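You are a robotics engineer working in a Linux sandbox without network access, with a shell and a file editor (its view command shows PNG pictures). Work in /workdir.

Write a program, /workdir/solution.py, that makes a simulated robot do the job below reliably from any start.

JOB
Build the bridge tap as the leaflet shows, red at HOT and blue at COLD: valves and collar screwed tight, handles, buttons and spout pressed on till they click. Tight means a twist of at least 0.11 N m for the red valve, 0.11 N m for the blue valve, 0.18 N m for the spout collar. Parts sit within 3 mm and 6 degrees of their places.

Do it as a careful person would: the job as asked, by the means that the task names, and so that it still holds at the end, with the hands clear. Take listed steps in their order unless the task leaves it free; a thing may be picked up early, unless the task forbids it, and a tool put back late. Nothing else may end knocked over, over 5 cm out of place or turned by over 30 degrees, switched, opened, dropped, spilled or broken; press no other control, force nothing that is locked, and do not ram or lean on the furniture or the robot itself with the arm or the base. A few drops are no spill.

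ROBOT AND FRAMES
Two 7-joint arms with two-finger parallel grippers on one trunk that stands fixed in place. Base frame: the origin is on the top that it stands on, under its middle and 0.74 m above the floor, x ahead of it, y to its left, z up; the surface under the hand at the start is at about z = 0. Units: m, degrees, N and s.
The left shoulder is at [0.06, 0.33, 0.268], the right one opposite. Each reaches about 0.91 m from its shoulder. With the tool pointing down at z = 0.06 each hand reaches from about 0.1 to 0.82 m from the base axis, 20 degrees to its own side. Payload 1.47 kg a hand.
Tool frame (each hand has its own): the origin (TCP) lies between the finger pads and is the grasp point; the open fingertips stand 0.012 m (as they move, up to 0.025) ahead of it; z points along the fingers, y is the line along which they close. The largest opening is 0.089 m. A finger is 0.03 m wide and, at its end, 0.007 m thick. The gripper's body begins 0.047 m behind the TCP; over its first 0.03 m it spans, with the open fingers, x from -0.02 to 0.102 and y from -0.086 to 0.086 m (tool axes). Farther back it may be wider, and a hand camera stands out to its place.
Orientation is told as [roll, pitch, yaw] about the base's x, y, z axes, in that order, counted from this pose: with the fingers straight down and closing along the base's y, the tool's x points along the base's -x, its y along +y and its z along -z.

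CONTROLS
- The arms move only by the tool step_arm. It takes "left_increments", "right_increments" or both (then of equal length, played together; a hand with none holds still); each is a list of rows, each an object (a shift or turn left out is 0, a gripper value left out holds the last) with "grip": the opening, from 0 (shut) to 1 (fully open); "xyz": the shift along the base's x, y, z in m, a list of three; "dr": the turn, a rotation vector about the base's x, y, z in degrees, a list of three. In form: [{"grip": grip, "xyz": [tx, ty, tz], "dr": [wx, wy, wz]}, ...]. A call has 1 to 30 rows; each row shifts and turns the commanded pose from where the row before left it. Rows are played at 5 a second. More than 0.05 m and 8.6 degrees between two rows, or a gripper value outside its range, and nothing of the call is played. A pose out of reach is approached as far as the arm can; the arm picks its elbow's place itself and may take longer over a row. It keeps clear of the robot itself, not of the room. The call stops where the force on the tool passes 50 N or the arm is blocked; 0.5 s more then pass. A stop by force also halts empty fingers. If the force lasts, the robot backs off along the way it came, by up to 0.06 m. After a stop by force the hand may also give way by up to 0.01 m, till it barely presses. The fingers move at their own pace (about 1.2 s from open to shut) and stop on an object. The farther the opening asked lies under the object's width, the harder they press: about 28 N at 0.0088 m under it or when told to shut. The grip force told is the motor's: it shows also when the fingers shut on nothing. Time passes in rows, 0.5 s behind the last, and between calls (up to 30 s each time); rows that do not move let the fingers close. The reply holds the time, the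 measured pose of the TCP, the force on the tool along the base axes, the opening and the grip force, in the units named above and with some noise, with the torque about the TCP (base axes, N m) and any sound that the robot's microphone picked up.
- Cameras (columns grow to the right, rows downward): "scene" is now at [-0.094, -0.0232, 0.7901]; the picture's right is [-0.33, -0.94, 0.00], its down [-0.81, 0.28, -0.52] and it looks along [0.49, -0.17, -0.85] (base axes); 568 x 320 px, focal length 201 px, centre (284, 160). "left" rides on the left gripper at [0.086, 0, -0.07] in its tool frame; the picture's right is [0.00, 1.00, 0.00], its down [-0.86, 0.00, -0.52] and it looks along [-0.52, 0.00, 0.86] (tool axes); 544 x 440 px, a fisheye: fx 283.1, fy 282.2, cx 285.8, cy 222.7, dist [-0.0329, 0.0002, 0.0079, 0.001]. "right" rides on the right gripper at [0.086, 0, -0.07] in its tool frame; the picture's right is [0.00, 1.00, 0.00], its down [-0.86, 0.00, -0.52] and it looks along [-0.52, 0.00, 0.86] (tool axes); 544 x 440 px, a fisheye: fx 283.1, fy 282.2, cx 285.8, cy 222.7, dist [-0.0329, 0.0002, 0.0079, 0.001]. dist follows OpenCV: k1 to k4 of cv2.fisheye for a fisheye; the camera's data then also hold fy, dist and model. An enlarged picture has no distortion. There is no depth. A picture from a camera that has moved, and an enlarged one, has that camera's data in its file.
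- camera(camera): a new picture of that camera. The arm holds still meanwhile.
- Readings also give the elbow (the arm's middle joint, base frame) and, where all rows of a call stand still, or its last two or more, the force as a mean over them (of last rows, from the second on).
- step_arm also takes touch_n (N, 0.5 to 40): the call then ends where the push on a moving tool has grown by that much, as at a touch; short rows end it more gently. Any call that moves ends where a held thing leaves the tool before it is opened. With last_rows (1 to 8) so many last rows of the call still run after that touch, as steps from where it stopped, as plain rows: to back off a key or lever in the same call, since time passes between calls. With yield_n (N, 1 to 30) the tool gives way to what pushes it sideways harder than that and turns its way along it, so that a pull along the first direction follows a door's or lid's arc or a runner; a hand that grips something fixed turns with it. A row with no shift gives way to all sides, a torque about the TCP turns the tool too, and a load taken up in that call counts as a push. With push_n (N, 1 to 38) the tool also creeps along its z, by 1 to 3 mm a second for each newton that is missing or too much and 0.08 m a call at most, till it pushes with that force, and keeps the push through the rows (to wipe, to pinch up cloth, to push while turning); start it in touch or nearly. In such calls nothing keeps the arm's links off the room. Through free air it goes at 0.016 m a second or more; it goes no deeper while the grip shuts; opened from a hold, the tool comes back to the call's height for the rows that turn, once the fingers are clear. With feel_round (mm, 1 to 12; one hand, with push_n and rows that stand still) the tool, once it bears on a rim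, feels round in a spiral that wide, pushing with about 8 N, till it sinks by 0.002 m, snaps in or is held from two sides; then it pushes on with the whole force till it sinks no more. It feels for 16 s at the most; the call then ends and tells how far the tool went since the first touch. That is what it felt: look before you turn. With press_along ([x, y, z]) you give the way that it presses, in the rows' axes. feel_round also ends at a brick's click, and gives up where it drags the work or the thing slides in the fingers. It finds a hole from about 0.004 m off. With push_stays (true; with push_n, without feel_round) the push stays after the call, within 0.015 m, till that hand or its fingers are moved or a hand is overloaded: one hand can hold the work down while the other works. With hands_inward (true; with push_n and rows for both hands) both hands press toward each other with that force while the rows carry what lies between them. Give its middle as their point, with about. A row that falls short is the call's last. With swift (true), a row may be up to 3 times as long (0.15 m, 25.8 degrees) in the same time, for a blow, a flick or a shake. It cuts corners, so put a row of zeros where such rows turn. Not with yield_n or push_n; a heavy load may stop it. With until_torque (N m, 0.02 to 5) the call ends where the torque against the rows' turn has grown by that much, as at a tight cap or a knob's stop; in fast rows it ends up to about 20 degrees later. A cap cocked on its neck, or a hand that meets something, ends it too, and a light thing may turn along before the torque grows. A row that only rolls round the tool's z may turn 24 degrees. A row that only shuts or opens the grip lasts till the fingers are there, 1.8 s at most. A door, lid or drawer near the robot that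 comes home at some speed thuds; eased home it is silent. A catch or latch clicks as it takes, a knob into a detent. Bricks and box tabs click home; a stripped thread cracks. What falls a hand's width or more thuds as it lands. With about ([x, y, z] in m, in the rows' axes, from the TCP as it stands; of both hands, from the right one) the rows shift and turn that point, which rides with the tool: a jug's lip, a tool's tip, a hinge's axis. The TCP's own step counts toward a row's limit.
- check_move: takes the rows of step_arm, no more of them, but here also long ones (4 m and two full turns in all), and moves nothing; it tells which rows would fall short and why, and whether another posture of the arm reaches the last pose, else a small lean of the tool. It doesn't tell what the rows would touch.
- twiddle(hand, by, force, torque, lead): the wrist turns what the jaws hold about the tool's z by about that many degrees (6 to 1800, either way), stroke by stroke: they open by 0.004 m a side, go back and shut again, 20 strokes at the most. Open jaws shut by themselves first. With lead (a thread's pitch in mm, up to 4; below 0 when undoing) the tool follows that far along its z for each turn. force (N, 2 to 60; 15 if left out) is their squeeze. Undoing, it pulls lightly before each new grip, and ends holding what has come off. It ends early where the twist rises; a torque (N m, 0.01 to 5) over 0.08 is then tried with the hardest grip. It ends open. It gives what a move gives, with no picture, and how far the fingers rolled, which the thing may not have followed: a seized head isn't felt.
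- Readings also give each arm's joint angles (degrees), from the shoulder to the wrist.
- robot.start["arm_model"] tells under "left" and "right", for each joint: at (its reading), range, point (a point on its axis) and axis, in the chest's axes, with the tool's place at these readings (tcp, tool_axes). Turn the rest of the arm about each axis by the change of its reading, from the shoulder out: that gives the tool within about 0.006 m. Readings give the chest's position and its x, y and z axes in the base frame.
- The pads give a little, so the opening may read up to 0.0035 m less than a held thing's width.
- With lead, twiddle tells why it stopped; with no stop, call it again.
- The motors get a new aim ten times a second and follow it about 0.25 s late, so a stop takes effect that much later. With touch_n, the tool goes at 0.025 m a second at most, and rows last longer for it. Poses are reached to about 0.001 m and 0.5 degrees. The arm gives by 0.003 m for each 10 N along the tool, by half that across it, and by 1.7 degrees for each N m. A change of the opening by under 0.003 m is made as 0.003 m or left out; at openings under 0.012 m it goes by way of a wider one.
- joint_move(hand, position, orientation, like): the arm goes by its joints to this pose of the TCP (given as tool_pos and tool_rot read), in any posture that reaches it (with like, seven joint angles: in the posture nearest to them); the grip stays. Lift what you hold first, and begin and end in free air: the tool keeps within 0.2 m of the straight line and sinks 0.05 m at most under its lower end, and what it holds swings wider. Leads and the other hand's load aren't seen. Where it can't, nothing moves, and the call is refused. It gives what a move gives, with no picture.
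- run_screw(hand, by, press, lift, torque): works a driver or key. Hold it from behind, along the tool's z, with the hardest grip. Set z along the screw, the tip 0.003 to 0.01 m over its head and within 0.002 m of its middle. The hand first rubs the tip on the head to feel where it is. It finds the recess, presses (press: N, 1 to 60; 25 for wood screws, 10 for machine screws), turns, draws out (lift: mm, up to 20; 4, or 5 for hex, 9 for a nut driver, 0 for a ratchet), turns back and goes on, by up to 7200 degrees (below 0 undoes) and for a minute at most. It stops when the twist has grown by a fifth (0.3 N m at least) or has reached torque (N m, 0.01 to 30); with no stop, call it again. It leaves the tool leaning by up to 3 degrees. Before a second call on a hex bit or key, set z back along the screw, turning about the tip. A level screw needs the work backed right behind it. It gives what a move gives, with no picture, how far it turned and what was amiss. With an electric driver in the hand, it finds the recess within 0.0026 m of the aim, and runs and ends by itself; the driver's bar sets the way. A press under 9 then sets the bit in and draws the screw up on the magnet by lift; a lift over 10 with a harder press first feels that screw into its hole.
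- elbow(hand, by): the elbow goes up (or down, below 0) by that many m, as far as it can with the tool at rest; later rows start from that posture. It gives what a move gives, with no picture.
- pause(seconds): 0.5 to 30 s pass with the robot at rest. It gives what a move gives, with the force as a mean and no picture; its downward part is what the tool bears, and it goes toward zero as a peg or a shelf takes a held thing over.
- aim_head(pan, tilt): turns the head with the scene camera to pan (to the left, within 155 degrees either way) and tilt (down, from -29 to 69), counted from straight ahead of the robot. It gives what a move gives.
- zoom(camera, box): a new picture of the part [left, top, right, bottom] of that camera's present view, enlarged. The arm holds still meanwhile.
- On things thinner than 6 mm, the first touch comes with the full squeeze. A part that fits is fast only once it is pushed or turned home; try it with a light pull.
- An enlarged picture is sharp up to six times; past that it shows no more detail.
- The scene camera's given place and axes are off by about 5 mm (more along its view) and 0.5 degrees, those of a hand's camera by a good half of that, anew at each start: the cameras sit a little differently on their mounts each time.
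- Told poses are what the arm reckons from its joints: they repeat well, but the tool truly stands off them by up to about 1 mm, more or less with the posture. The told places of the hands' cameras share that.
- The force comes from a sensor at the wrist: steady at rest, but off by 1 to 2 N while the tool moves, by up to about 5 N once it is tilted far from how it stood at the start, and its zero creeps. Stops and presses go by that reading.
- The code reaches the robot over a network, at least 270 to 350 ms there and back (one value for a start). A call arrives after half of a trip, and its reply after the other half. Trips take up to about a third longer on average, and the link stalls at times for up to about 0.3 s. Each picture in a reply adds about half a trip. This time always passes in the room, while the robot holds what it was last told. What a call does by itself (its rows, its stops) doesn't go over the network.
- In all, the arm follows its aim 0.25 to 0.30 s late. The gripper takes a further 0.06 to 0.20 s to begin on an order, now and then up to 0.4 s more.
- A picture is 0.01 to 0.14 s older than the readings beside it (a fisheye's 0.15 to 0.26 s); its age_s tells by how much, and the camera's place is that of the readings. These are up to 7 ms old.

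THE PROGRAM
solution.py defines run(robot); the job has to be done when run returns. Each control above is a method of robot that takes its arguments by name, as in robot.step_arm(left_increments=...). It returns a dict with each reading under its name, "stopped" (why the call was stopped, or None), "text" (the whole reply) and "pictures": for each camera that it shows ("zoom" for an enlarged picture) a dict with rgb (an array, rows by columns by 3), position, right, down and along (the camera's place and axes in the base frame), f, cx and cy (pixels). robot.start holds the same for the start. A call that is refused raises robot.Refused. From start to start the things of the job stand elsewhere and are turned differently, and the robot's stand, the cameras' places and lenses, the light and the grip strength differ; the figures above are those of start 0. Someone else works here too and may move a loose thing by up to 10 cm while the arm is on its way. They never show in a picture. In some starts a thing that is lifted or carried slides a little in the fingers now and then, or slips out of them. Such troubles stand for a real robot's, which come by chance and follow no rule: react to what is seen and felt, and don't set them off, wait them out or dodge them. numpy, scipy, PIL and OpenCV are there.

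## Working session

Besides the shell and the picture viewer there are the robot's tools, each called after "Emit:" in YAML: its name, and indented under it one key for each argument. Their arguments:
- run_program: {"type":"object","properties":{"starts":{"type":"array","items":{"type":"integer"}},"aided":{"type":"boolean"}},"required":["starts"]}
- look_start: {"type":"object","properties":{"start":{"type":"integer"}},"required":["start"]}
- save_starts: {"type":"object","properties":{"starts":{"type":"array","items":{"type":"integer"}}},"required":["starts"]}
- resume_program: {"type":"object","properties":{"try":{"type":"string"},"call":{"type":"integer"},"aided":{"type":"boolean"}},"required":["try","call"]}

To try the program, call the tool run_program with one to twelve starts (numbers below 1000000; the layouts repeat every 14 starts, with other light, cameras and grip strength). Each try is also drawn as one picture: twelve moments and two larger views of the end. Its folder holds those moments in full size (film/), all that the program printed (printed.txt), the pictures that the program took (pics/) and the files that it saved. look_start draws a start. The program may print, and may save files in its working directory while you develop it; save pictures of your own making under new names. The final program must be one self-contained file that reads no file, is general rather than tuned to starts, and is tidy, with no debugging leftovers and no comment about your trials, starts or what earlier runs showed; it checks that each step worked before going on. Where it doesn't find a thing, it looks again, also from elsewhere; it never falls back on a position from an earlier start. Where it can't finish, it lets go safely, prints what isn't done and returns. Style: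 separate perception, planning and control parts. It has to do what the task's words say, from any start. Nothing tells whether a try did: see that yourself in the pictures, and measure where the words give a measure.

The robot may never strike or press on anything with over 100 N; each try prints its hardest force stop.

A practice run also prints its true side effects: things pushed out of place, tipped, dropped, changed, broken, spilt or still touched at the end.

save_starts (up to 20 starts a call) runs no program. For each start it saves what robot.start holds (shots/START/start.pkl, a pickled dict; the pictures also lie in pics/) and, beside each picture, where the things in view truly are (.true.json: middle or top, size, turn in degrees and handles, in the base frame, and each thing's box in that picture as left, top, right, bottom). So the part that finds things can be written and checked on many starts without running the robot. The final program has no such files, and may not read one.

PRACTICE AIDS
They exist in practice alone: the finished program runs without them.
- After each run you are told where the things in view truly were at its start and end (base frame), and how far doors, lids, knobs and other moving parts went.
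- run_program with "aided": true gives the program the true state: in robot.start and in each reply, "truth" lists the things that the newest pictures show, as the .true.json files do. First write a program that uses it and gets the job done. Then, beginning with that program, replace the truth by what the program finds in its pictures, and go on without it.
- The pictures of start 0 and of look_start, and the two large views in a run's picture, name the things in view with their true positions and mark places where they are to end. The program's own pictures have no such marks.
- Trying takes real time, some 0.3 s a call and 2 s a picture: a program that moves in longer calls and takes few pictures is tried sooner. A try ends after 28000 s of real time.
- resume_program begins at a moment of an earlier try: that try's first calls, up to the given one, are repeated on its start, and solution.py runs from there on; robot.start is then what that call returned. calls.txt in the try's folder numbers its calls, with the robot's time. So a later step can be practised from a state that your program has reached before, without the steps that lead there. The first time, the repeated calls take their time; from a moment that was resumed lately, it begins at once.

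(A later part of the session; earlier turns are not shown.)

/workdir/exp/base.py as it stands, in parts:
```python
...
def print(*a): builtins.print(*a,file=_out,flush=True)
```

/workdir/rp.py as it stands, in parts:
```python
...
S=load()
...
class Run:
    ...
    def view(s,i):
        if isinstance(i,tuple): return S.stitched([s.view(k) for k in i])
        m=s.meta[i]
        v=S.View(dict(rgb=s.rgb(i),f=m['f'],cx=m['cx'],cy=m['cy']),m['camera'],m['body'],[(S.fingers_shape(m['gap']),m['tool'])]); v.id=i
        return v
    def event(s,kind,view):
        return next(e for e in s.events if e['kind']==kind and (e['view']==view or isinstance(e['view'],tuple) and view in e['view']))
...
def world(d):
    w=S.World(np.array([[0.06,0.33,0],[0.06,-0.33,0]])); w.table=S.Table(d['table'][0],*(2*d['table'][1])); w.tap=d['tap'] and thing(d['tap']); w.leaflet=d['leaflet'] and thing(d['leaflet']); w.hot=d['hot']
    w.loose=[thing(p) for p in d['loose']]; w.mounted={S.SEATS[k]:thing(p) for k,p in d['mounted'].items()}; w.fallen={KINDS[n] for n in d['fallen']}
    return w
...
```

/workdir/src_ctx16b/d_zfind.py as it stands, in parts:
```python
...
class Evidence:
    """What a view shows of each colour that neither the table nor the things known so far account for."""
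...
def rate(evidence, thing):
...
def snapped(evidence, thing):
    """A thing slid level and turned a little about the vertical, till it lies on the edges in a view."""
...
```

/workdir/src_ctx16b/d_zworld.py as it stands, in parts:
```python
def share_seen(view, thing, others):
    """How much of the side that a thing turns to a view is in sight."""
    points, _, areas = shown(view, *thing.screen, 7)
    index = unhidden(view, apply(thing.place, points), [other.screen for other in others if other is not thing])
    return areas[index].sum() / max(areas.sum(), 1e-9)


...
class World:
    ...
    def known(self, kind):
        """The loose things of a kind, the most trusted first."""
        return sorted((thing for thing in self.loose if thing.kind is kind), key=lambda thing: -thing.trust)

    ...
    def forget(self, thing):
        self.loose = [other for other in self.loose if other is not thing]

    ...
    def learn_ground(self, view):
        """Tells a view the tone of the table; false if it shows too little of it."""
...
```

```bash
cd /workdir && sed -n '/===== red valve/,/===== blue index/p' runs/066_start1/out.txt | sed "s/  */ /g;s/'//g;s/, /,/g" | cut -c1-230 | head -48; echo; sed -n '/===== red valve/,/===== blue index/p' runs/066_start0/out.txt | sed "s/  */ /g;s/'//g;s/, /,/g" | cut -c1-230 | head -36; cat rp.py; grep -n "def floor_under" -A16 src/*.py; grep -n "def settled" -A8 src/*.py
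```

```text
 899.3 ===== red valve at HOT
 906.5 view 68 1.9s red valve 1.68,blue valve 1.62,blue button 0.60 | missing 
 906.5 plan [111.2 92.2 12.3] tilt 89 right RELAY>90 cost 0.6 gap 39.8 lean 1/90 4.3s
 919.5 view 69 12.8s red valve 1.64 | missing 
 919.5 again [1.3 -0.4 0.6][-0.5 -1.5 0.3]
 941.3 held 70 [-0.3 -0.1 0.8][0.2 0.5 -0.1] 0.74
 941.3 picked gap 0.0275 27.6
 976.2 INJECT board [263.7 -42.3 96.9] 0.004
 984.2 view 71 8.6s valve shroud 1.84,valve shroud 1.74,blue button 0.63,red valve 1.63,red button(fallen) 1.72 | missing 
 996.2 view 72 12.4s valve shroud 1.87,valve shroud 1.81,cross handle 1.59,blue button 1.77,red valve 1.65,red button(fallen) 1.71 | missing 
 996.2 LOCATED tilt 0 truth ([271.0 -24.0 63.0],[0.9 -0.0 0.5],0)
1015.6 SWEEP left push lean 30 [-41.4 -0.0 -0.0]
1037.0 INJECT pushed under
1045.2 view 73 3.7s valve shroud 1.85,valve shroud 1.75,red valve 1.65,blue button 1.67,red button(fallen) 1.71 | missing 
1052.2 view 74 12.4s valve shroud 1.87,valve shroud 1.80,cross handle 1.60,red valve 1.63,blue button 1.74,red button(fallen) 1.71 | missing 
1052.2 LOCATED tilt 91 truth ([261.0 -19.0 42.0],[0.0 -0.3 0.5],90)
1052.2 plan [261.0 -18.7 41.5] tilt 91 left RELAY>90 cost 2.2 gap 39.8 lean 16/75 7.2s
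1078.1 view 75 11.9s | missing 
1078.1 NOT THERE
1096.8 view 76 6.6s valve shroud 1.80,valve shroud 1.71,cross handle 1.61,red valve 1.63,blue button 1.74 | missing 
1096.8 LOCATED tilt 92 truth ([261.0 -19.0 42.0],[0.1 -0.2 0.5],90)
1096.8 plan [260.9 -18.8 41.5] tilt 92 left RELAY>90 cost 2.5 gap 39.8 lean 17/75 7.4s
1117.0 view 77 12.1s | missing 
1117.0 NOT THERE
1135.7 view 78 8.7s valve shroud 1.78,valve shroud 1.73,cross handle 1.61,red valve 1.62,blue button 1.75 | missing 
1135.7 LOCATED tilt 93 truth ([261.0 -19.0 42.0],[0.0 -0.2 0.6],90)
1135.7 plan [261.0 -18.8 41.4] tilt 93 left RELAY>90 cost 2.4 gap 39.8 lean 18/75 7.3s
1157.8 view 79 12.0s | missing 
1157.8 NOT THERE
1176.2 view 80 14.4s valve shroud 1.84,red valve 1.63,blue button 1.74 | missing 
1176.2 LOCATED tilt 93 truth ([261.0 -19.0 42.0],[0.5 -0.2 0.6],90)
1176.2 plan [260.5 -18.8 41.4] tilt 93 left RELAY>90 cost 2.3 gap 39.8 lean 18/75 7.3s
1204.1 view 81 12.5s | missing 
1204.1 NOT THERE
1204.1 TROUBLE not picked [_run,fetch] call 475
1226.9 view 82 13.1s valve shroud 1.81,red valve 1.64,blue button 1.74 | missing 
1226.9 LOCATED tilt 91 truth ([261.0 -19.0 42.0],[0.2 -0.2 0.5],90)
1226.9 plan [260.8 -18.8 41.5] tilt 91 left RELAY>90 cost 2.2 gap 39.8 lean 16/75 7.0s
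1253.0 view 83 10.9s | missing 
1253.0 NOT THERE
1270.4 view 84 13.2s valve shroud 1.85,red valve 1.65,blue button 1.74 | missing 
1270.4 LOCATED tilt 92 truth ([261.0 -19.0 42.0],[0.5 0.0 0.6],90)
1270.4 plan [260.5 -19.0 41.4] tilt 92 left RELAY>90 cost 2.3 gap 39.8 lean 17/75 7.0s
1296.6 view 85 12.0s | missing 
1296.6 NOT THERE
1315.1 view 86 12.4s valve shroud 1.87,red valve 1.64,blue button 1.74 | missing 
1315.1 LOCATED tilt 92 truth ([261.0 -19.0 42.0],[0.5 -0.0 0.6],90)
1315.1 plan [260.5 -19.0 41.4] tilt 92 left RELAY>90 cost 2.3 gap 39.8 lean 17/75 7.1s

1005.4 ===== red valve at HOT
1017.0 view 86 1.7s valve block 1.67,cross handle 1.65,red valve 1.68 | missing 
1017.0 plan [174.4 -210.5 12.0] tilt 92 right RELAY>90 cost 3.8 gap 39.8 lean 17/75 8.3s
1042.5 view 87 1.5s red valve 1.73 | missing 
1042.5 again [-1.3 1.3 -0.7][0.4 1.4 -0.3]
1053.0 held 88 [-0.5 0.0 1.0][-0.0 0.4 -0.0] 0.76
1053.0 picked gap 0.0275 28.0
1060.8 REFUSED joint_move was refused: it found no way there; nothing moved
1076.5 let go [393.1 -303.1 76.6] tilt 45 lowest 47.8
1093.9 INJECT board [393.1 -303.1 76.6] 0.004
1103.1 view 89 4.4s red button 1.76,nylon bush 1.63,red button 1.40,red valve(fallen) 0.41 | missing 
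1117.8 view 90 2.7s valve shroud 1.78,nylon bush 1.78,red button 1.78,red valve(fallen) 0.41 | missing 
1117.8 LOCATED tilt 116 truth ([383.0 -304.0 42.0],[-2.6 -1.3 -5.0],90)
1125.5 view 91 4.4s nylon bush 1.74,red button(fallen) 1.89,red button 1.44,red valve(fallen) 0.39 | missing 
1134.0 view 92 2.8s valve shroud 0.65,nylon bush 1.75,red button 1.78,red valve(fallen) 0.43 | missing 
1134.0 LOCATED tilt 116 truth ([383.0 -304.0 42.0],[-2.3 -0.9 -5.0],90)
1134.0 plan [385.3 -303.1 47.0] tilt 116 right RELAY>90 cost 3.3 gap 29.8 lean 21/135 40.5s
1172.0 view 93 4.8s red button 0.45,red button 0.06 | missing [red valve]
1172.0 NOT THERE
1184.7 view 94 5.1s nylon bush 1.73,red button 1.78,red button 0.39 | missing [red valve]
1195.9 view (95,96,97,98) 7.2s spout block 1.56,valve block 1.75,spout 1.72,valve shroud 1.85,valve shroud 1.87,cross handle 1.55,blue valve 1.63,nylon bush 1.62,blue button 1.78,red button 1.78,spout collar(fallen) 1.73,red butto
1212.8 view 99 1.9s valve block 1.82,cross handle 1.62,blue valve 1.66 | missing [red valve]
1225.2 view (100,101,102,103) 9.8s valve block 1.77,valve shroud 1.79,spout collar(fallen) 1.61,blue button 1.88,cross handle 1.52,blue valve 1.58,cross handle 1.42,red button 1.79,nylon bush 1.63,red button(fallen) 1.60,red valve
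1242.7 view 104 5.1s valve shroud 1.74,nylon bush 1.77,red button 1.68,red valve(fallen) 1.46 | missing 
1242.7 LOCATED tilt 135 truth ([383.0 -304.0 42.0],[-5.6 -1.9 -12.9],90)
1242.7 plan [388.6 -302.1 54.9] tilt 135 right RELAY>90 cost 2.3 gap 39.8 lean 15/150 12.2s
1266.4 view 105 5.7s nylon bush 1.62,red button 1.37 | missing [red valve]
1266.4 NOT THERE
1285.3 view 106 5.1s nylon bush 1.74,red button 1.75,red valve(fallen) 0.41 | missing 
1294.1 view 107 4.4s nylon bush 1.76,red button 1.77,red button 0.41,red valve(fallen) 0.43 | missing 
1294.1 LOCATED tilt 115 truth ([383.0 -304.0 42.0],[-2.8 -1.0 -4.7],90)
1294.1 plan [385.8 -303.0 46.7] tilt 115 right RELAY>90 cost 3.2 gap 29.8 lean 11/120 42.3s
1333.0 view 108 4.5s red button 0.44 | missing [red valve]
1333.0 NOT THERE
1346.4 view 109 4.6s nylon bush 1.74,red button 1.41,red valve(fallen) 0.40 | missing 
1354.3 view 110 5.6s valve shroud 0.67,nylon bush 1.79,red button 0.22,red valve(fallen) 0.42 | missing 
"""offline replay of a run's views"""
import glob,pickle,numpy as np,cv2,sys,os,re
from PIL import Image
from dev import *
S=load()
KINDS={k.name:k for k in S.BLOCKS+S.PARTS+(S.TAP,S.LEAFLET)}
class Run:
    def __init__(s,name):
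        s.dir=sorted(glob.glob('/workdir/runs/*%s'%name))[-1] if not os.path.isdir('/workdir/runs/'+name) else '/workdir/runs/'+name
        d=pickle.load(open(s.dir+'/log.pkl','rb')); s.meta={v['id']:v for v in d['views']}; s.events=d['events']
        s.pics=sorted(glob.glob(s.dir+'/pics/*_zoom.png'),key=lambda f:int(os.path.basename(f).split('_')[0]))
    def rgb(s,i):
        f=s.dir+'/v%03d.jpg'%i
        return np.array(Image.open(f if os.path.exists(f) else s.pics[i-1]).convert('RGB'))
    def view(s,i):
        if isinstance(i,tuple): return S.stitched([s.view(k) for k in i])
        m=s.meta[i]
        v=S.View(dict(rgb=s.rgb(i),f=m['f'],cx=m['cx'],cy=m['cy']),m['camera'],m['body'],[(S.fingers_shape(m['gap']),m['tool'])]); v.id=i
        return v
    def event(s,kind,view):
        return next(e for e in s.events if e['kind']==kind and (e['view']==view or isinstance(e['view'],tuple) and view in e['view']))
def thing(p): return S.Thing(KINDS[p[0]],p[1].copy(),p[2])
def world(d):
    w=S.World(np.array([[0.06,0.33,0],[0.06,-0.33,0]])); w.table=S.Table(d['table'][0],*(2*d['table'][1])); w.tap=d['tap'] and thing(d['tap']); w.leaflet=d['leaflet'] and thing(d['leaflet']); w.hot=d['hot']
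    w.loose=[thing(p) for p in d['loose']]; w.mounted={S.SEATS[k]:thing(p) for k,p in d['mounted'].items()}; w.fallen={KINDS[n] for n in d['fallen']}
    return w
def montage(ims,cols,out='m.png',size=544):
    ims=[cv2.resize(i,(size,size),interpolation=cv2.INTER_AREA) if i.shape[:2]!=(size,size) else i for i in ims]
    while len(ims)%cols: ims.append(np.zeros_like(ims[0]))
    cv2.imwrite(out,np.vstack([np.hstack(ims[k:k+cols]) for k in range(0,len(ims),cols)]))
def show(r,i,overlay=True):
    ev=[e for e in r.events if e['view']==i or isinstance(e['view'],tuple) and i in e['view']]
    v=r.view(ev[0]['view'] if ev else i); im=draw(S,v,[],gamma=0.8); held=[]
    for e in ev if overlay else []:
        if e['kind']=='held':
            t,sh=S.in_fingers(v,thing(e['thing']),v.screens[0][1]); held=[t.screen]; draw(S,v,[t.screen],col=(255,255,0),im=im)
        if e['kind']=='align':
            w=world(e['world']); seat=S.SEATS[e['seat']]; sc=[(seat.kind.shape,p) for p in e['screens']]
            z,_=w.align(v,seat,sc); bb=[(t.kind.shape,S.raised(t.place,z)) for t in w.built]; draw(S,v,bb,bb+sc,im=im)
        if e['kind']=='on_seat':
            w=world(e['world']); t=w.on_seat(v,S.SEATS[e['seat']],e['rise']); draw(S,v,[t.screen] if t else [],[x.screen for x in w.built],col=(255,0,255),im=im)
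        if e['kind']=='update':
            w=world(e['world']); draw(S,v,[t.screen for t in w.loose],col=(0,0,255),im=im); won=w.update(v); draw(S,v,[t.screen for t in won+w.fixed],im=im)
    cv2.putText(im,str(i),(5,20),0,0.7,(0,255,255),2)
    return im
if __name__=='__main__':
    a=sys.argv[1:]; plain='-p' in a; a=[x for x in a if x!='-p']; ims=[]
    for x in a:
        if not x.isdigit(): r=Run(x)
        else: ims.append(show(r,int(x),not plain))
    montage(ims,min(3,len(ims)) if len(ims)!=4 else 2)
src/d_zfind.py:56:def floor_under(points, kind, upright, things):
src/d_zfind.py-57-    """The height at which a thing of a kind would rest at each of these points."""
src/d_zfind.py-58-    floor = np.zeros(len(points))
src/d_zfind.py-59-    for thing in things:
src/d_zfind.py-60-        top = thing.kind.shape.pieces[0]
src/d_zfind.py-61-        if top.colour == "wood" and kind.holds:
src/d_zfind.py-62-            over = top.holds(apply(inverse(thing.place), points * (1, 1, 0) + UP * top.high / 2), 0)
src/d_zfind.py-63-            floor[over] = thing.kind.hole[2] if upright and kind.bed is thing.kind else top.high
src/d_zfind.py-64-    return floor
src/d_zfind.py-65-
src/d_zfind.py-66-
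src/d_zfind.py-67-def settled(shape, T, floor):
src/d_zfind.py-68-    """A pose moved up or down till the shape rests at a height."""
src/d_zfind.py-69-    return raised(T, floor - (shape.cloud @ T[2, :3]).min() - T[2, 3])
src/d_zfind.py-70-
src/d_zfind.py-71-
src/d_zfind.py-72-def shown(view, shape, T, stride):
src/d_zfind.py:67:def settled(shape, T, floor):
src/d_zfind.py-68-    """A pose moved up or down till the shape rests at a height."""
src/d_zfind.py-69-    return raised(T, floor - (shape.cloud @ T[2, :3]).min() - T[2, 3])
src/d_zfind.py-70-
src/d_zfind.py-71-
src/d_zfind.py-72-def shown(view, shape, T, stride):
src/d_zfind.py-73-    """The surface samples of a shape that face a view, their colours, and the areas that they present to it."""
src/d_zfind.py-74-    points, normals, colours, area = shape.skin
src/d_zfind.py-75-    points, eye = points[::stride], apply(inverse(T), view.eye)
```

```bash
cd /workdir && sed -n 1,75p src/d_zfind.py; sed -n 60,249p src/b_parts.py
```

```text
def grown(mask, pixels):
    return cv2.dilate(mask, np.ones((2 * int(pixels + 0.5) + 1,) * 2, np.uint8)) > 0


class Evidence:
    """What a view shows of each colour that neither the table nor the things known so far account for."""

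    def __init__(self, view, table, things=()):
        self.view, self.things, self.explained = view, [], view.likeness[..., 0].copy()
        top = Shape([Prism(rectangle(*np.outer(table.half - 0.015, (-1, 1)).ravel() / MM), -1, 0)], 1)
        self.open = ~view.blind & (silhouette(view, top, table.place) > 0)
        self.open[[0, -1]] = self.open[:, [0, -1]] = False
        for shape, place in view.screens:
            self.open &= ~grown(silhouette(view, shape, place), 0.001 * view.scale(place[:3, 3]))
        self.gains = view.likeness - self.explained[..., None]
        self.gains[~self.open] = 0
        for thing in things:
            self.add(thing)

    def add(self, thing):
        """Accounts for a thing. Others may stand before its wooden parts, or be hidden behind it."""
        view, shape = self.view, thing.kind.shape
        for colour in shape.colours:
            mask = silhouette(view, shape, thing.place, colour=colour)
            at = np.nonzero(grown(mask, (0.0015 + 0.015 * shape.radius) * view.scale(thing.middle)) & self.open)
            likeness = view.likeness[at]
            own = np.sqrt(likeness[:, COLOURS.index(colour)]) if colour == "wood" else 1
            self.explained[at] = np.maximum(self.explained[at], own)
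            self.gains[at] = np.maximum(likeness - self.explained[at][:, None], 0)
        self.things.append(thing)

    def reveal(self, kind):
        """Takes the main colour of a kind to be unexplained again, as such a thing may be before those known so far."""
        likeness = self.view.likeness[..., kind.shape.main_colour]
        self.gains[..., kind.shape.main_colour] = (likeness - self.view.likeness[..., 0]) * self.open

    def gain(self, points, colours, shifts=np.zeros(3)):
        """How much better these colours would explain the picture at these points, moved by each of the shifts."""
        view = self.view
        lens = view.camera[:3, :3] @ np.array([[view.f, 0, 0], [0, view.f, 0], [*(view.centre + 0.5), 1]])
        a, b = np.float32((points - view.eye) @ lens), np.float32(shifts @ lens)[..., None, :]
        depth = np.maximum(a[..., 2] + b[..., 2], 0.005)
        column, row = (np.clip((a[..., k] + b[..., k]) / depth, 0, view.size[k] - 1).astype(np.int32) for k in (0, 1))
        return np.float32(self.gains.ravel()[(row * view.size[0] + column) * len(COLOURS) + colours])

    def near(self, points, kind):
        """Which points appear close to unexplained pixels of a kind's main colour."""
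        view, colour = self.view, kind.shape.main_colour
        step = 1 + int(0.0015 * view.f / view.eye[2])
        blur = 1 + int(kind.shape.radius * view.f / view.eye[2] / step)
        news = cv2.blur(np.maximum(np.float32(self.gains[::step, ::step, colour]), 0), (blur, blur))
        pixels = view.project(points)
        return view.shows(pixels) & (view.read(news, np.minimum(pixels / step, np.array(news.shape[::-1]) - 1)) > 0.08)


def floor_under(points, kind, upright, things):
    """The height at which a thing of a kind would rest at each of these points."""
    floor = np.zeros(len(points))
    for thing in things:
        top = thing.kind.shape.pieces[0]
        if top.colour == "wood" and kind.holds:
            over = top.holds(apply(inverse(thing.place), points * (1, 1, 0) + UP * top.high / 2), 0)
            floor[over] = thing.kind.hole[2] if upright and kind.bed is thing.kind else top.high
    return floor


def settled(shape, T, floor):
    """A pose moved up or down till the shape rests at a height."""
    return raised(T, floor - (shape.cloud @ T[2, :3]).min() - T[2, 3])


def shown(view, shape, T, stride):
    """The surface samples of a shape that face a view, their colours, and the areas that they present to it."""
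    points, normals, colours, area = shape.skin
    points, eye = points[::stride], apply(inverse(T), view.eye)
    bow = [(50 - 50 * np.cos(a), 0, 105.5 + 50 * np.sin(a)) for a in np.radians(np.arange(0, 181, 15))]
    return Shape([Lathe([(6.8, 0), (8.7, 2.6), (8.7, 30)], colour="brass"), Lathe([(13.4, 30), (13.4, 34), (11, 46)])]
                 + tube([(0, 0, 46)] + bow + [(100, 0, 92.5)], 10.95)
                 + [Lathe([(11.8, 78.5), (11.8, 92.5)], place=pose((0.1, 0, 0)))], 0.002)


def tap_shape():
    pieces = [Prism(rectangle(-50, 50, -145, 145), 0, 29.5),
              Lathe([(10.5, 76), (19, 84), (19, 117.4)], [(0, 76), (0, 100), (13, 100), (13, 117.4)]),
              Lathe([(16, 117.4), (16, 129.6)], [(13, 117.4), (13, 128.7), (14.4, 129.6)], colour="brass")]
    for side in (-1, 1):
        foot = pose((0, side * 0.09, 0))
        pieces += [Lathe([(26, 29.5), (26, 31.5), (12.8, 40.5), (12.8, 76)], place=foot),
                   Lathe([(12.8, 76), (20, 84), (20, 115)],
                         [(0, 76), (0, 92), (9.55, 92), (9.55, 113.25), (11.15, 115)], place=foot),
                   Prism(rectangle(-48, -30, -21, 21), 29.4, 29.6, foot, "paper"),
                   Lathe([(10, 18), (10, 72)], sides=24, place=pose((0, 0, 0.094), spin((1, 0, 0), 90 * side)))]
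    return Shape(pieces, 0.002)


def leaflet_shape():
    front = pose((-0.0965, 0, 0), spin((0, 1, 0), 29.7))
    return Shape([Prism(rectangle(0, 2, -210, 210), 0, 304, front, "paper"),
                  Prism(rectangle(-95, 97, -210, 210), 0, 2, colour="paper")], 0.005)


def mast_shape():
    """The robot's own camera mast, in the base frame."""
    lean = pose((-0.005, 0, 0.115), spin((0, 1, 0), -9.8))
    return Shape([Lathe([(54, 0), (54, 70)], colour="dark"), Lathe([(33, 70), (33, 95)], colour="dark"),
                  Prism(rectangle(-118, 71, -33, 33), 93, 119, colour="dark"),
                  Lathe([(23, 0), (23, 600)], place=lean, colour="dark"),
                  Lathe([(80, 590), (80, 740)], place=lean, colour="dark")], 0.02)


def stretch(*corners):
    """Points 1 mm apart along a line through corners given as (x, z) in mm."""
    corners = np.array([(x, 0, z) for x, z in corners], float)
    return np.vstack([np.linspace(a, b, round(np.linalg.norm(b - a)), endpoint=False)
                      for a, b in zip(corners, corners[1:])] + [corners[-1]]) * MM


@dataclass(frozen=True, eq=False)
class Hold:
    """Where the fingers may take a part.

    The pads close on a line and must cover so many of its points; their opening is then between
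    least and width. They close along the y of one of the frames, or square to the part's axis if there are none.
    A firm hold lets the part be pressed home in the fingers. Where a shape is given, the pads keep off
    all of it that stands out beyond their opening.
    """
    least: float
    width: float
    line: np.ndarray
    cover: int
    frames: tuple = ()
    firm: bool = True
    shape: Shape = None

    def fits(self, gap):
        """Whether fingers that have shut to this opening hold the part as they should."""
        return self.least - 0.004 < gap < self.width + 0.0025


def about_axis(*turns):
    return tuple(spin(UP, turn) for turn in turns)


@dataclass(eq=False)
class Kind:
    """A sort of thing.

    period is the turn about its axis after which it looks the same (0 if it is round), rests are
    the pairs of tilt (about y) and roll (about its axis) in which it is set out, falls those in which
    it may lie after a fall, and leans those in which it may then be propped against something.
    bed is the block that it may stand in; a block's hole is where the foot of such a part is.
    """
    name: str
    shape: Shape
    period: float
    holds: tuple = ()
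    rests: tuple = ((0, 0),)
    falls: tuple = ()
    leans: tuple = ((25, 0), (45, 0), (65, 0), (115, 0), (135, 0), (155, 0))
    count: int = 1
    bed: object = None
    hole: tuple = None

    @property
    def height(self):
        return self.shape.cloud[:, 2].max()

    @property
    def standoff(self):
        """How far the hand withdraws from a grasp before it is clear of the thing."""
        return float(np.clip(self.height, 0.05, 0.11))


@dataclass(eq=False)
class Thing:
    """A thing at a pose; trust tells how well it was seen there, and is above 1 if beyond doubt."""
    kind: Kind
    place: np.ndarray
    trust: float = 0.0

    @property
    def screen(self):
        return self.kind.shape, self.place

    @property
    def middle(self):
        return apply(self.place, self.kind.shape.middle)


@dataclass(eq=False)
class Seat:
    """Where a part goes on the tap: side is 1 at HOT, -1 at COLD and 0 between them.

    The heights are those of the part's foot when it is just clear of its seat, when the fingers take
    it no lower, when it rests loosely and when it is home. A screwed part has a pitch and the twist
    that makes it tight.
    """
    kind: Kind
    side: int
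    mouth: float
    carried: float
    rest: float
    home: float
    clicks: bool = False
    pitch: float = 0.0
    tight: float = 0.0

    @property
    def name(self):
        return self.kind.name + ("", " at HOT", " at COLD")[self.side]


MAST = mast_shape()
TAP = Kind("tap", tap_shape(), 180)
LEAFLET = Kind("leaflet", leaflet_shape(), 360)
VALVE_BLOCK = Kind("valve block", Shape([Prism(rectangle(-55, 55, -25, 25), 0, 20)], 0.003), 180,
                   hole=(0.028, 0, 0.008))
SPOUT_BLOCK = Kind("spout block", Shape([Prism(rectangle(-60, 60, -35, 35), 0, 40)], 0.003), 180,
                   hole=(0.031, 0, 0.01))
BY_HEXAGON = Hold(0.024, 0.0278, stretch((0, 20.5), (0, 29.5)), 6, about_axis(*range(0, 360, 15)))
BY_THREAD = Hold(0.0178, 0.0178, stretch((0, 2), (0, 19)), 6)
BY_ENDS = Hold(0.064, 0.067, np.outer((0, 0.066), UP), 2,
               tuple(spin(UP, 30 + turn) @ spin((1, 0, 0), 90 + skew + flip)
                     for turn in (0, 60, 120) for skew in (0, -7, 7, -14, 14, -21, 21) for flip in (0, 180)))
BY_HEAD = Hold(0.019, 0.019, stretch((0, 8), (0, 14)), 4, firm=False)
BY_FLANGE = Hold(0.03, 0.03, stretch((0, 16), (0, 25)), 6)
BY_SLEEVE = Hold(0.0252, 0.0252, stretch((0, 1), (0, 9)), 6, shape=bush_shape())
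BY_BALLS = Hold(0.044, 0.0455, stretch((0, 11), (0, 13)), 3, about_axis(45, 135, 225, 315))
BY_TIPS = Hold(0.0597, 0.0597, stretch((0, 11), (0, 13)), 3, about_axis(0, 90, 180, 270))
BY_PIPE = Hold(0.022, 0.022, stretch((0, 45), (0, 110), (3.8, 129), (14.6, 145.4), (31, 156)), 20,
               about_axis(0, 90, 180, 270), shape=spout_shape())
RED_VALVE, BLUE_VALVE = (Kind(f"{colour} valve", valve_shape(colour), 60, (BY_HEXAGON, BY_ENDS, BY_THREAD),
                              rests=((0, 0), (90, 30)), leans=((30, 30), (47, 30), (64, 30), (116, 30), (135, 30)),
                              bed=VALVE_BLOCK) for colour in ("red", "blue"))
RED_BUTTON, BLUE_BUTTON = (Kind(f"{colour} index button", button_shape(colour), 0, (BY_HEAD,),
                                falls=((48, 0), (90, 0), (180, 0))) for colour in ("red", "blue"))
SHROUD = Kind("valve shroud", shroud_shape(), 0, (Hold(0.037, 0.0375, stretch((0, 7), (0, 21)), 9),),
              falls=((93, 0), (180, 0)), count=2)
HANDLE = Kind("cross handle", handle_shape(), 90, (BY_BALLS, BY_TIPS), falls=((180, 0),),
              leans=tuple(itertools.product((28, 50, 130, 152), (0, 45))), count=2)
BUSH = Kind("nylon bush", bush_shape(), 0, (BY_FLANGE, BY_SLEEVE), falls=((81, 0), (180, 0)))
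COLLAR = Kind("spout collar", collar_shape(), 0, (Hold(0.0412, 0.0418, stretch((0, 1), (0, 25)), 12),),
              falls=((90, 0), (180, 0)))
SPOUT = Kind("swan neck spout", spout_shape(), 360, (BY_PIPE,), falls=((90, 90), (90, -90)), leans=(),
             bed=SPOUT_BLOCK)
BLOCKS = (SPOUT_BLOCK, VALVE_BLOCK)
PARTS = (SPOUT, RED_VALVE, BLUE_VALVE, HANDLE, COLLAR, SHROUD, BUSH, RED_BUTTON, BLUE_BUTTON)
PILLAR_SPACING = 0.09
SUMMIT = np.array([0.05, 0, 0.1555])
LABEL = np.array([-0.039, PILLAR_SPACING, 0.03])

# The steps of the leaflet, in its order.
SEATS = (Seat(RED_VALVE, 1, 0.115, 0.108, 0.101, 0.095, pitch=0.002, tight=0.11),
         Seat(BLUE_VALVE, -1, 0.115, 0.108, 0.101, 0.095, pitch=0.002, tight=0.11),
         Seat(SHROUD, 1, 0.161, 0.116, 0.115, 0.115),
         Seat(SHROUD, -1, 0.161, 0.116, 0.115, 0.115),
         Seat(HANDLE, 1, 0.161, 0.151, 0.151, 0.1498, clicks=True),
         Seat(HANDLE, -1, 0.161, 0.151, 0.151, 0.1498, clicks=True),
         Seat(RED_BUTTON, 1, 0.172, 0.1685, 0.1682, 0.167, clicks=True),
         Seat(BLUE_BUTTON, -1, 0.172, 0.1685, 0.1682, 0.167, clicks=True),
         Seat(BUSH, 0, 0.1296, 0.119, 0.114, 0.114),
         Seat(COLLAR, 0, 0.139, 0.1245, 0.1245, 0.12, pitch=0.0015, tight=0.18),
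         Seat(SPOUT, 0, 0.1453, 0.1165, 0.1165, 0.1155, clicks=True))
```

```bash
cd /workdir && export OMP_NUM_THREADS=1 OPENBLAS_NUM_THREADS=1; time python3 rp.py 066_start1 74 75 77 066_start0 90 92 93; cat dev.py | head -30
```

```text
import glob,pickle,numpy as np,cv2,sys,os
def load(*names):
    g={'__name__':'sol'}; 
    import types; m=types.ModuleType('sol'); sys.modules['sol']=m
    for f in sorted(glob.glob('/workdir/src/*.py')):
        if not names or os.path.basename(f)[0] in names:
            exec(compile(open(f).read(),f,'exec'),m.__dict__)
    return m
def told(p):
    T=np.eye(4);R=np.column_stack([p['right'],p['down'],p['along']]);u,_,v=np.linalg.svd(R);T[:3,:3]=u@v;T[:3,3]=p['position'];return T
from scipy.spatial.transform import Rotation as Rot
def tool(st,h):
    T=np.eye(4);T[:3,:3]=Rot.from_euler('xyz',st[h+'_tool_rot'],degrees=True).as_matrix()@np.diag([-1.,1,-1]);T[:3,3]=st[h+'_tool_pos'];return T
def draw(S,view,items,screens=(),gamma=1,scale=1,col=(0,255,0),im=None):
    if im is None:
        im=(255*np.clip(view.rgb[...,::-1]/255.,0,1)**gamma).astype(np.uint8).copy()
        if scale!=1: im=cv2.resize(im,None,fx=scale,fy=scale,interpolation=cv2.INTER_CUBIC)
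    for it in items:
        px=it if isinstance(it,np.ndarray) else S.Trace(view,it[0],it[1],screens,most=1500).pixels(it[1])
        for u in px: cv2.circle(im,tuple((((u+0.5)*scale-0.5)*16).astype(int)),8,col,-1,cv2.LINE_AA,4)
    return im
real	0m43.949s
user	0m43.541s
sys	0m0.212s
```

View /workdir/m.png

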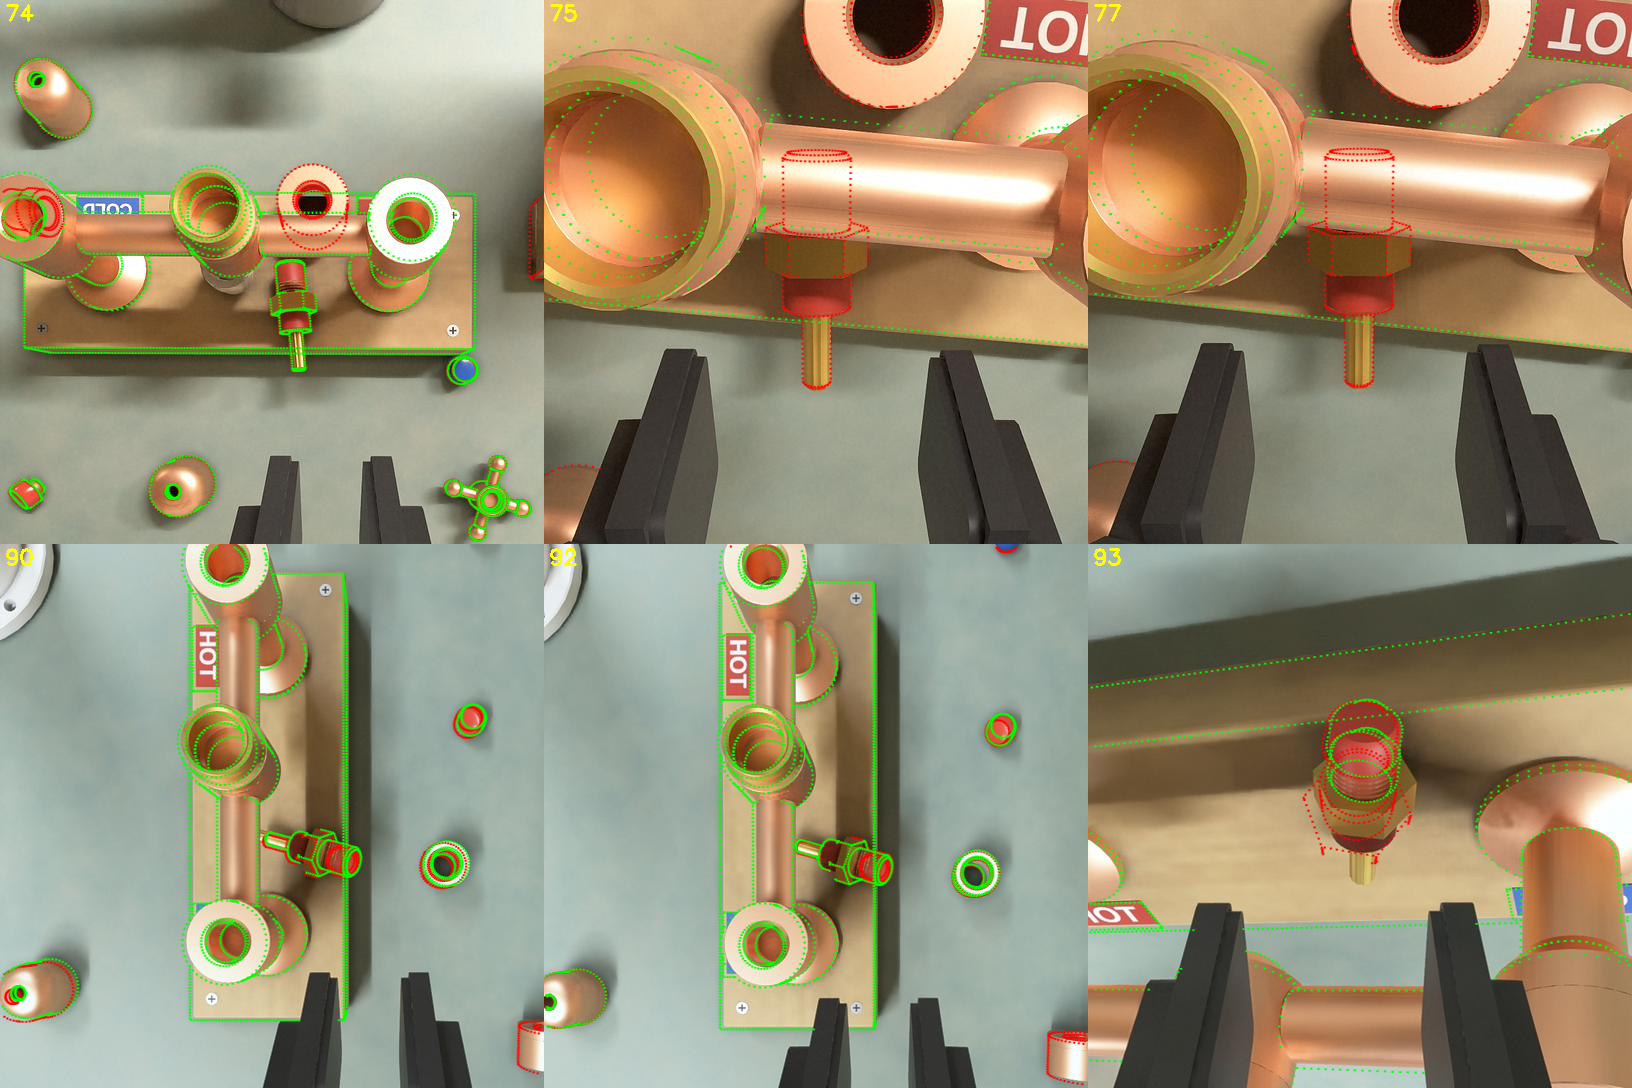

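```bash
cd /workdir && cp -r src src_ctx17a && cat ed.py && cat > t86.py <<'E'
from rp import *
r=Run('066_start1')
for i in (75,77,79,81,83):
    e=r.event('update',i); w=world(e['world']); v=r.view(i); th=w.known(S.RED_VALVE)[0]
    w.learn_ground(v)
    print(i,'share %.2f'%S.share_seen(v,th,w.things), 'alone %.2f'%S.share_seen(v,th,[]))
    w.forget(th); ev=S.Evidence(v,w.table,w.things); print('  ',S.rate(ev,th),S.rate(ev,S.snapped(ev,th)))
E
export OMP_NUM_THREADS=1 OPENBLAS_NUM_THREADS=1; python3 t86.py; sed -n '/===== spout collar/,/===== red index/p' runs/066_start1/out.txt | sed "s/  */ /g;s/'//g;s/, /,/g" | cut -c1-200 | tail -32; cat exp/debug.py | head -150
```

```text
import os
def path(f): return f if f.startswith('/') else '/workdir/'+f if '/' in f else '/workdir/src/'+f
def sub(f,a,b,n=1):
    f=path(f); s=open(f).read(); assert s.count(a)>=1,(f,a); open(f,'w').write(s.replace(a,b) if n==0 else s.replace(a,b,n))
def between(f,a,b,new):
    f=path(f); s=open(f).read(); i=s.index(a); j=s.index(b,i+1) if b else len(s); open(f,'w').write(s[:i]+new+s[j:])
75 share 0.51 alone 1.00
   Rating(seen=np.float64(0.5818756011519796), colour=np.float64(0.6907739984377018), edges=np.float64(0.6778142982077098), clear=np.float64(1.0), news=np.float64(0.5527029092173451), area=np.float64(0.000479493131268071)) Rating(seen=np.float64(0.5844366228766613), colour=np.float64(0.6982811121429146), edges=np.float64(0.6983595440050787), clear=np.float64(1.0), news=np.float64(0.5504098403888912), area=np.float64(0.00048203920516709726))
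77 share 0.52 alone 1.00
   Rating(seen=np.float64(0.5840990630234421), colour=np.float64(0.7084241982821089), edges=np.float64(0.6792261328331423), clear=np.float64(1.0), news=np.float64(0.5724335624698286), area=np.float64(0.0004824985189477676)) Rating(seen=np.float64(0.5811004692475144), colour=np.float64(0.7052618163761298), edges=np.float64(0.6847759657199924), clear=np.float64(1.0), news=np.float64(0.5735171547350937), area=np.float64(0.0004798597429822511))
79 share 0.56 alone 1.00
   Rating(seen=np.float64(0.602600776109304), colour=np.float64(0.7038234374366602), edges=np.float64(0.6442009982102462), clear=np.float64(1.0), news=np.float64(0.5344855362157412), area=np.float64(0.0004977435735976442)) Rating(seen=np.float64(0.6030019613075364), colour=np.float64(0.7146442045581743), edges=np.float64(0.6345498143054621), clear=np.float64(1.0), news=np.float64(0.5428418924421671), area=np.float64(0.0004977881439453794))
81 share 0.56 alone 1.00
   Rating(seen=np.float64(0.6023137313264484), colour=np.float64(0.6911318130133934), edges=np.float64(0.6174135354369296), clear=np.float64(1.0), news=np.float64(0.5242720366448286), area=np.float64(0.0004976039432009899)) Rating(seen=np.float64(0.6020804447019837), colour=np.float64(0.7054580950190539), edges=np.float64(0.6403915268274115), clear=np.float64(1.0), news=np.float64(0.537439654932244), area=np.float64(0.0004976634005692704))
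83 share 0.51 alone 1.00
   Rating(seen=np.float64(0.5077351715084036), colour=np.float64(0.7504236380789945), edges=np.float64(0.6816290654311316), clear=np.float64(1.0), news=np.float64(0.6133002587630133), area=np.float64(0.00041917982773157815)) Rating(seen=np.float64(0.5428646442140399), colour=np.float64(0.7283211681412395), edges=np.float64(0.7099078013966622), clear=np.float64(1.0), news=np.float64(0.5874795386021189), area=np.float64(0.0004486665680977709))
 267.6 held 34 [0.0 -0.1 0.1][0.0 0.5 0.0] 0.95
 267.6 picked gap 0.0407 27.6
 278.4 let go [263.8 10.4 58.0] tilt 45 lowest 34.2
 297.0 INJECT board [263.8 10.4 58.0] 0.004
 305.6 view 35 3.7s valve shroud 1.86,spout collar 1.66,cross handle 1.54,red button 1.87,red valve 1.65,blue button 1.74 | missing 
 312.6 view 36 10.8s valve shroud 1.85,spout collar 1.69,cross handle 1.52,red button 1.86,red valve 1.65,blue button 1.76 | missing 
 337.6 reconsider [37,38] spout collar tilt 0 -> (tilt 0,[247.6 -2.8 42.1],1.50) 5.6s
 337.6 LOCATED tilt 0 truth ([249.0 -1.0 45.0],[1.4 1.8 2.8],8)
 350.8 SWEEP left push lean 30 [-18.8 -0.0 -0.0]
 370.4 INJECT pushed under
 379.5 view 39 2.9s valve shroud 1.85,cross handle 1.53,red button 1.87,red valve 1.65,blue button 1.73,spout collar 0.52 | missing 
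 389.9 view 40 12.9s valve block 1.67,red valve 1.66,red button 1.86,blue button 1.71 | missing 
 433.4 reconsider [41,42,43] spout collar tilt 0 -> (tilt 0,[227.8 -6.9 42.1],1.50) 8.5s
 433.4 LOCATED tilt 0 truth ([228.0 -6.0 43.0],[0.2 0.9 0.8],0)
 433.4 NO PLAN [227.8 -6.9 42.1] 138.4s
 433.4 DRAG [227.8 -6.9 42.1]
 471.5 reconsider [44] spout collar tilt 0 -> (tilt 0,[226.2 -7.3 42.1],1.50) 0.4s
 471.5 SWEEP left push lean 45 [-35.0 0.0 0.0]
 495.0 view 45 11.8s valve shroud 1.81,valve shroud 1.70,spout collar 1.75,red valve 1.66,red button 1.88 | missing 
 521.2 reconsider [46,47] spout collar tilt 0 -> (tilt 0,[194.1 -7.2 42.1],1.50) 5.8s
 521.2 LOCATED tilt 0 truth ([194.0 -7.0 43.0],[-0.1 0.2 0.8],0)
 521.2 plan [194.1 -7.2 42.1] tilt 0 left RELAY>0 cost 1.7 gap 53.8 lean 0/0 2.7s
 542.0 again [0.0 0.0 0.0][0.0 0.0 0.0]
 546.9 TROUBLE the left hand met something [_run,fetch,pick,creep] call 236
 562.0 view 49 10.8s valve shroud 1.79,spout collar 1.72,red valve 1.68 | missing 
 596.9 reconsider [50,51] spout collar tilt 0 -> (tilt 0,[194.3 -7.3 42.1],1.50) 6.0s
 596.9 LOCATED tilt 0 truth ([194.0 -7.0 43.0],[-0.3 0.3 0.8],0)
 596.9 plan [194.3 -7.3 42.1] tilt 0 left RELAY>0 cost 1.7 gap 53.8 lean 0/0 2.9s
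 616.5 again [0.0 0.0 0.0][0.0 0.0 0.0]
 621.4 TROUBLE the left hand met something [_run,fetch,pick,creep] call 265
 627.9 GIVE UP spout collar
 627.9 ===== red index button at HOT


# ---- development logging (not part of the final program) ----
import pickle, time, builtins, traceback
np.set_printoptions(precision=4, suppress=True, linewidth=220)
_out = open('out.txt', 'w'); _D = dict(views=[], events=[], link=None, zooms=0)
def _log(*a): builtins.print('%6.1f' % (_D['link'].readings['t'] if _D['link'] else 0), *a, file=_out, flush=True)
def _mm(v): return '[' + ' '.join('%.1f' % (1000 * x) for x in np.ravel(v)) + ']'
def _step(a, b): d = difference(a, b); return _mm(d[:3]) + '[' + ' '.join('%.1f' % x for x in np.degrees(d[3:])) + ']'
def _pack(t): return (t.kind.name, t.place.copy(), t.trust)
def _state(w): return dict(table=(w.table.place, w.table.half), tap=w.tap and _pack(w.tap), leaflet=w.leaflet and _pack(w.leaflet), hot=w.hot, loose=[_pack(t) for t in w.loose], mounted={SEATS.index(s): _pack(t) for s, t in w.mounted.items()}, fallen=[k.name for k in w.fallen])
def _event(kind, **k): _D['events'].append(dict(kind=kind, t=_D['link'].readings['t'], **k))
def _wrap(owner, name):
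    def deco(f):
        old = getattr(owner, name) if owner else globals()[name]
        new = lambda *a, **k: f(old, *a, **k)
        setattr(owner, name, new) if owner else globals().__setitem__(name, new)
    return deco
def _hwm():
    except Exception as e: return str(e)
_calls = open('moves.txt', 'w')
@_wrap(Link, 'call')
def _(old, s, name, **k):
    _D['link'] = s; _D['n'] = _D.get('n', 0) + 1
    try: r = old(s, name, **k)
    except Refusal as e: _log('REFUSED', str(e)[:200]); raise
    if name == 'zoom': _D['zooms'] += 1
    elif name == 'camera': pass
    else:
        h = k.get('hand') or ('left' if 'left_increments' in k else 'right'); rows = k.get(h + '_increments')
        builtins.print(_D['n'], r['t'], name[:4], h[0], (len(rows), {a: np.round(b, 4).tolist() for a, b in rows[0].items()}) if rows else np.round(k.get('like', [])), {a: b for a, b in k.items() if a in ('touch_n', 'until_torque', 'feel_round', 'push_n')} or '', '|', r[h + '_tool_pos'], r[h + '_tool_rot'], 'lag', _step(next(x for x in s.hands if x.side == h).tool, next(x for x in s.hands if x.side == h).target), 'F', r[h + '_contact_force'], 'M', r[h + '_moment'], r[h + '_finger_gap'], r[h + '_grasp_force'], np.round(r[h + '_joint angles']), r.get('heard') or '', (r['stopped'] or '')[:150], file=_calls, flush=True)
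        if r.get('heard'): _log('   heard', r['heard'], 'F', r[h + '_contact_force'])
        if r['stopped'] and not any(w in r['stopped'] for w in ('as was asked', 'push on')): _log('   stopped', _D['n'], r['stopped'][:170])
    return r
@_wrap(Hand, 'zoom')
def _(old, s, *a):
    v = old(s, *a); v.id = _D['zooms']
    _D['views'].append(dict(id=v.id, f=v.f, cx=v.centre[0] + .5, cy=v.centre[1] + .5, camera=v.camera, body=v.body, tool=v.screens[0][1], gap=s.gap, hand=s.side, t=s.link.readings['t'])); return v
@_wrap(None, 'stitched')
def _(old, views): v = old(views); v.id = tuple(x.id for x in views); return v
@_wrap(None, 'true_mount')
def _(old, mount, shots): m, share = old(mount, shots); _log('mount', _step(m, mount), '%.2f' % share); return m, share
@_wrap(World, 'find_fixtures')
def _(old, w, views): old(w, views); _log('fixtures', w.tap and (_mm(w.tap.place[:2, 3]), round(heading(w.tap.place[:3, 0]), 1), w.hot), w.leaflet and _mm(w.leaflet.place[:2, 3]))
@_wrap(World, 'update')
def _(old, w, view):
    _event('update', view=view.id, world=_state(w)); t = time.process_time(); won = old(w, view)
    _log(' view', view.id, '%.1fs' % (time.process_time() - t), ', '.join('%s%s %.2f' % (t.kind.name.replace('index ', '').replace('swan neck ', ''), '' if usual(t) else '(fallen)', t.trust) for t in won), '| missing', [k.name for k in w.missing()] or ''); return won
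@_wrap(None, 'in_fingers')
def _(old, view, thing, tool):
    _event('held', view=view.id, thing=_pack(thing)); new, share = old(view, thing, tool)
    _log('  held', view.id, _step(inverse(tool) @ new.place, inverse(tool) @ thing.place), '%.2f' % share); return new, share
@_wrap(World, 'align')
def _(old, w, view, seat, screens=()):
    _event('align', view=view.id, world=_state(w), seat=SEATS.index(seat), screens=[p for _, p in screens]); a = w.seat_pose(seat, 0); rise, share = old(w, view, seat, screens)
    _log('  align', view.id, _mm((w.seat_pose(seat, 0) - a)[:2, 3]), '->', _mm(w.seat_pose(seat, 0)[:2, 3]), 'yaw %.2f rise %.1f share %.2f' % (heading(w.tap.place[:3, 0]), rise * 1000, share)); return rise, share
@_wrap(World, 'on_seat')
def _(old, w, view, seat, rise):
    _event('on_seat', view=view.id, world=_state(w), seat=SEATS.index(seat), rise=rise); _D['sup'] = []; t = old(w, view, seat, rise)
    _log('  on_seat', view.id, _step(t.place, w.seat_pose(seat, seat.home)) if t else None, ' '.join('%.2f' % s for s in _D['sup'])); return t
@_wrap(World, 'best_on_seat')
def _(old, *a): t, s = old(*a); _D['sup'].append(s); return t, s
@_wrap(World, 'bareness')
def _(old, *a): s = old(*a); _D['sup'].append(s); return s
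@_wrap(Step, 'do')
def _(old, f): _D['world'] = f.world; _D['seat'] = f.seat; _log('=====', f.seat.name, 'call', _D['n'], _hwm()); return old(f)
@_wrap(Step, 'choose')
def _(old, f, thing, *a):
    t = time.process_time(); h, tr, d = old(f, thing, *a)
    if h is None: _log(' NO PLAN', _mm(thing.middle), '%.1fs' % (time.process_time() - t))
    else: _log(' plan', _mm(thing.middle), 'tilt %.0f' % angle(thing.place[:3, 2], UP), h.side, 'direct' if d else 'RELAY>%.0f' % angle(tr.goals[0, :3, 2], UP), 'cost %.1f gap %.1f lean %.0f/%.0f' % (tr.cost, tr.gap * 1000, angle((thing.place @ tr.grasp)[:3, 2], -UP), angle(tr.grasp[:3, 2], -UP)), '%.1fs' % (time.process_time() - t))
    return h, tr, d
@_wrap(Porter, 'found_again')
def _(old, f, h, thing):
    seen = old(f, h, thing); seen or _log(' NOT THERE'); return seen
@_wrap(Porter, 'as_planned')
def _(old, f, h, seen, thing, tr):
    ok = old(f, h, seen, thing, tr); _log(' again' if ok else ' NOT AS PLANNED', _step(seen.place, thing.place)); return ok
@_wrap(Porter, 'pick')
def _(old, f, h, thing, tr): old(f, h, thing, tr); _log(' picked gap', h.gap, h.reading('grasp_force'))
@_wrap(World, 'read_labels')
def _(old, w, views): old(w, views); _log('labels', w.hot)
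@_wrap(Hand, 'lower')
def _(old, h, depth, slack):
    z, a, n = h.force, h.held.place[:3, 3], _D['n']; ok = old(h, depth, slack); b = h.held.place[:3, 3]; c = (h.tool @ h.mount)[:3, 3]
    _log(' lower' if ok else ' STUCK', h.side[0], 'steps', _D['n'] - n - 1, 'foot', _mm(b), 'off', _mm((b - _D['world'].seat_pose(_D['seat'], _D['seat'].carried)[:3, 3]) @ spin(UP, heading(b - c))), 'F', np.round((h.force - z) @ spin(UP, heading(b - c)), 1)); return ok
@_wrap(Hand, 'press')
def _(old, h, zero):
    n, a = h.link.clicks, h.tool[:3, 3]; ok = old(h, zero); _log(' pressed' if h.link.clicks > n else ' NO CLICK' if ok else ' NO TOUCH', 'from z', _mm(a[2]), 'by', _mm(h.tool[:3, 3] - a)); return ok
@_wrap(Hand, 'swing')
def _(old, h, q):
    ok = old(h, q)
    if not ok: _log('STRAYED', h.side, np.round(q), np.round(h.joints))
    return ok
@_wrap(Space, 'route')
def _(old, s, a, b, rng):
    t = time.process_time(); way = old(s, a, b, rng); t = time.process_time() - t
    if way is None or t > 3: _log('NOWAY' if way is None else ' slow route', np.round(a), np.round(b), '%.1fs' % t, s.clearance(np.array([a, b])))
    return way
@_wrap(Step, 'stroke')
def _(old, f, h, stroke):
    went = old(f, h, stroke)
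    if f.tight: _log(' tight after %.0f' % f.screwed, 'M', h.reading('moment'), 'F', h.force, h.gap, h.side)
    return went
@_wrap(Porter, 'recover')
def _(old, f):
    import sys; e = sys.exc_info(); _log('TROUBLE', e[1], [x.name for x in traceback.extract_tb(e[2]) if x.name not in ('_', '<lambda>')], 'call', _D['n']); _D['troubles'] = _D.get('troubles', 0) + 1
    if _D['troubles'] > 12: raise SystemError('too many troubles')
    return old(f)
@_wrap(World, 'reconsider')
def _(old, w, views, thing):
    _event('reconsider', view=tuple(v.id for v in views), world=_state(w), thing=_pack(thing)); t = time.process_time(); new = old(w, views, thing)
    _log(' reconsider', [v.id for v in views], thing.kind.name, 'tilt %.0f' % angle(thing.place[:3, 2], UP), '->', new and ('tilt %.0f' % angle(new.place[:3, 2], UP), _mm(new.middle), '%.2f' % new.trust), '%.1fs' % (time.process_time() - t)); return new
@_wrap(Hand, 'sweep')
def _(old, h, e, n, c, s): _log(' SWEEP', h.side, 'top' if n[2, 3] > c[2, 3] + 0.005 else 'push', 'lean %.0f' % angle(c[:3, 2], -UP), _mm(s)); old(h, e, n, c, s)
@_wrap(Porter, 'dislodge')
def _(old, f, thing): _log(' DRAG', _mm(thing.middle)); old(f, thing)
@_wrap(Hand, 'let_go')
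def _(old, h, gap):
    t = h.held; low = apply(t.place, t.kind.shape.cloud)[:, 2].min()
    if low < 0.05: _log(' let go', _mm(t.middle), 'tilt %.0f lowest %.1f' % (angle(t.place[:3, 2], UP), low * 1000))
    return old(h, gap)
_run = run
def run(robot):
    try: _run(robot)
    except Exception: _log(traceback.format_exc()); builtins.print('CRASH', traceback.format_exc()[-300:])
    finally:
        _log('END troubles', _D.get('troubles', 0), 'MB', _hwm(), 'cpu %.0f' % time.process_time()); pickle.dump(dict(views=_D['views'], events=_D['events']), open('log.pkl', 'wb'))
```

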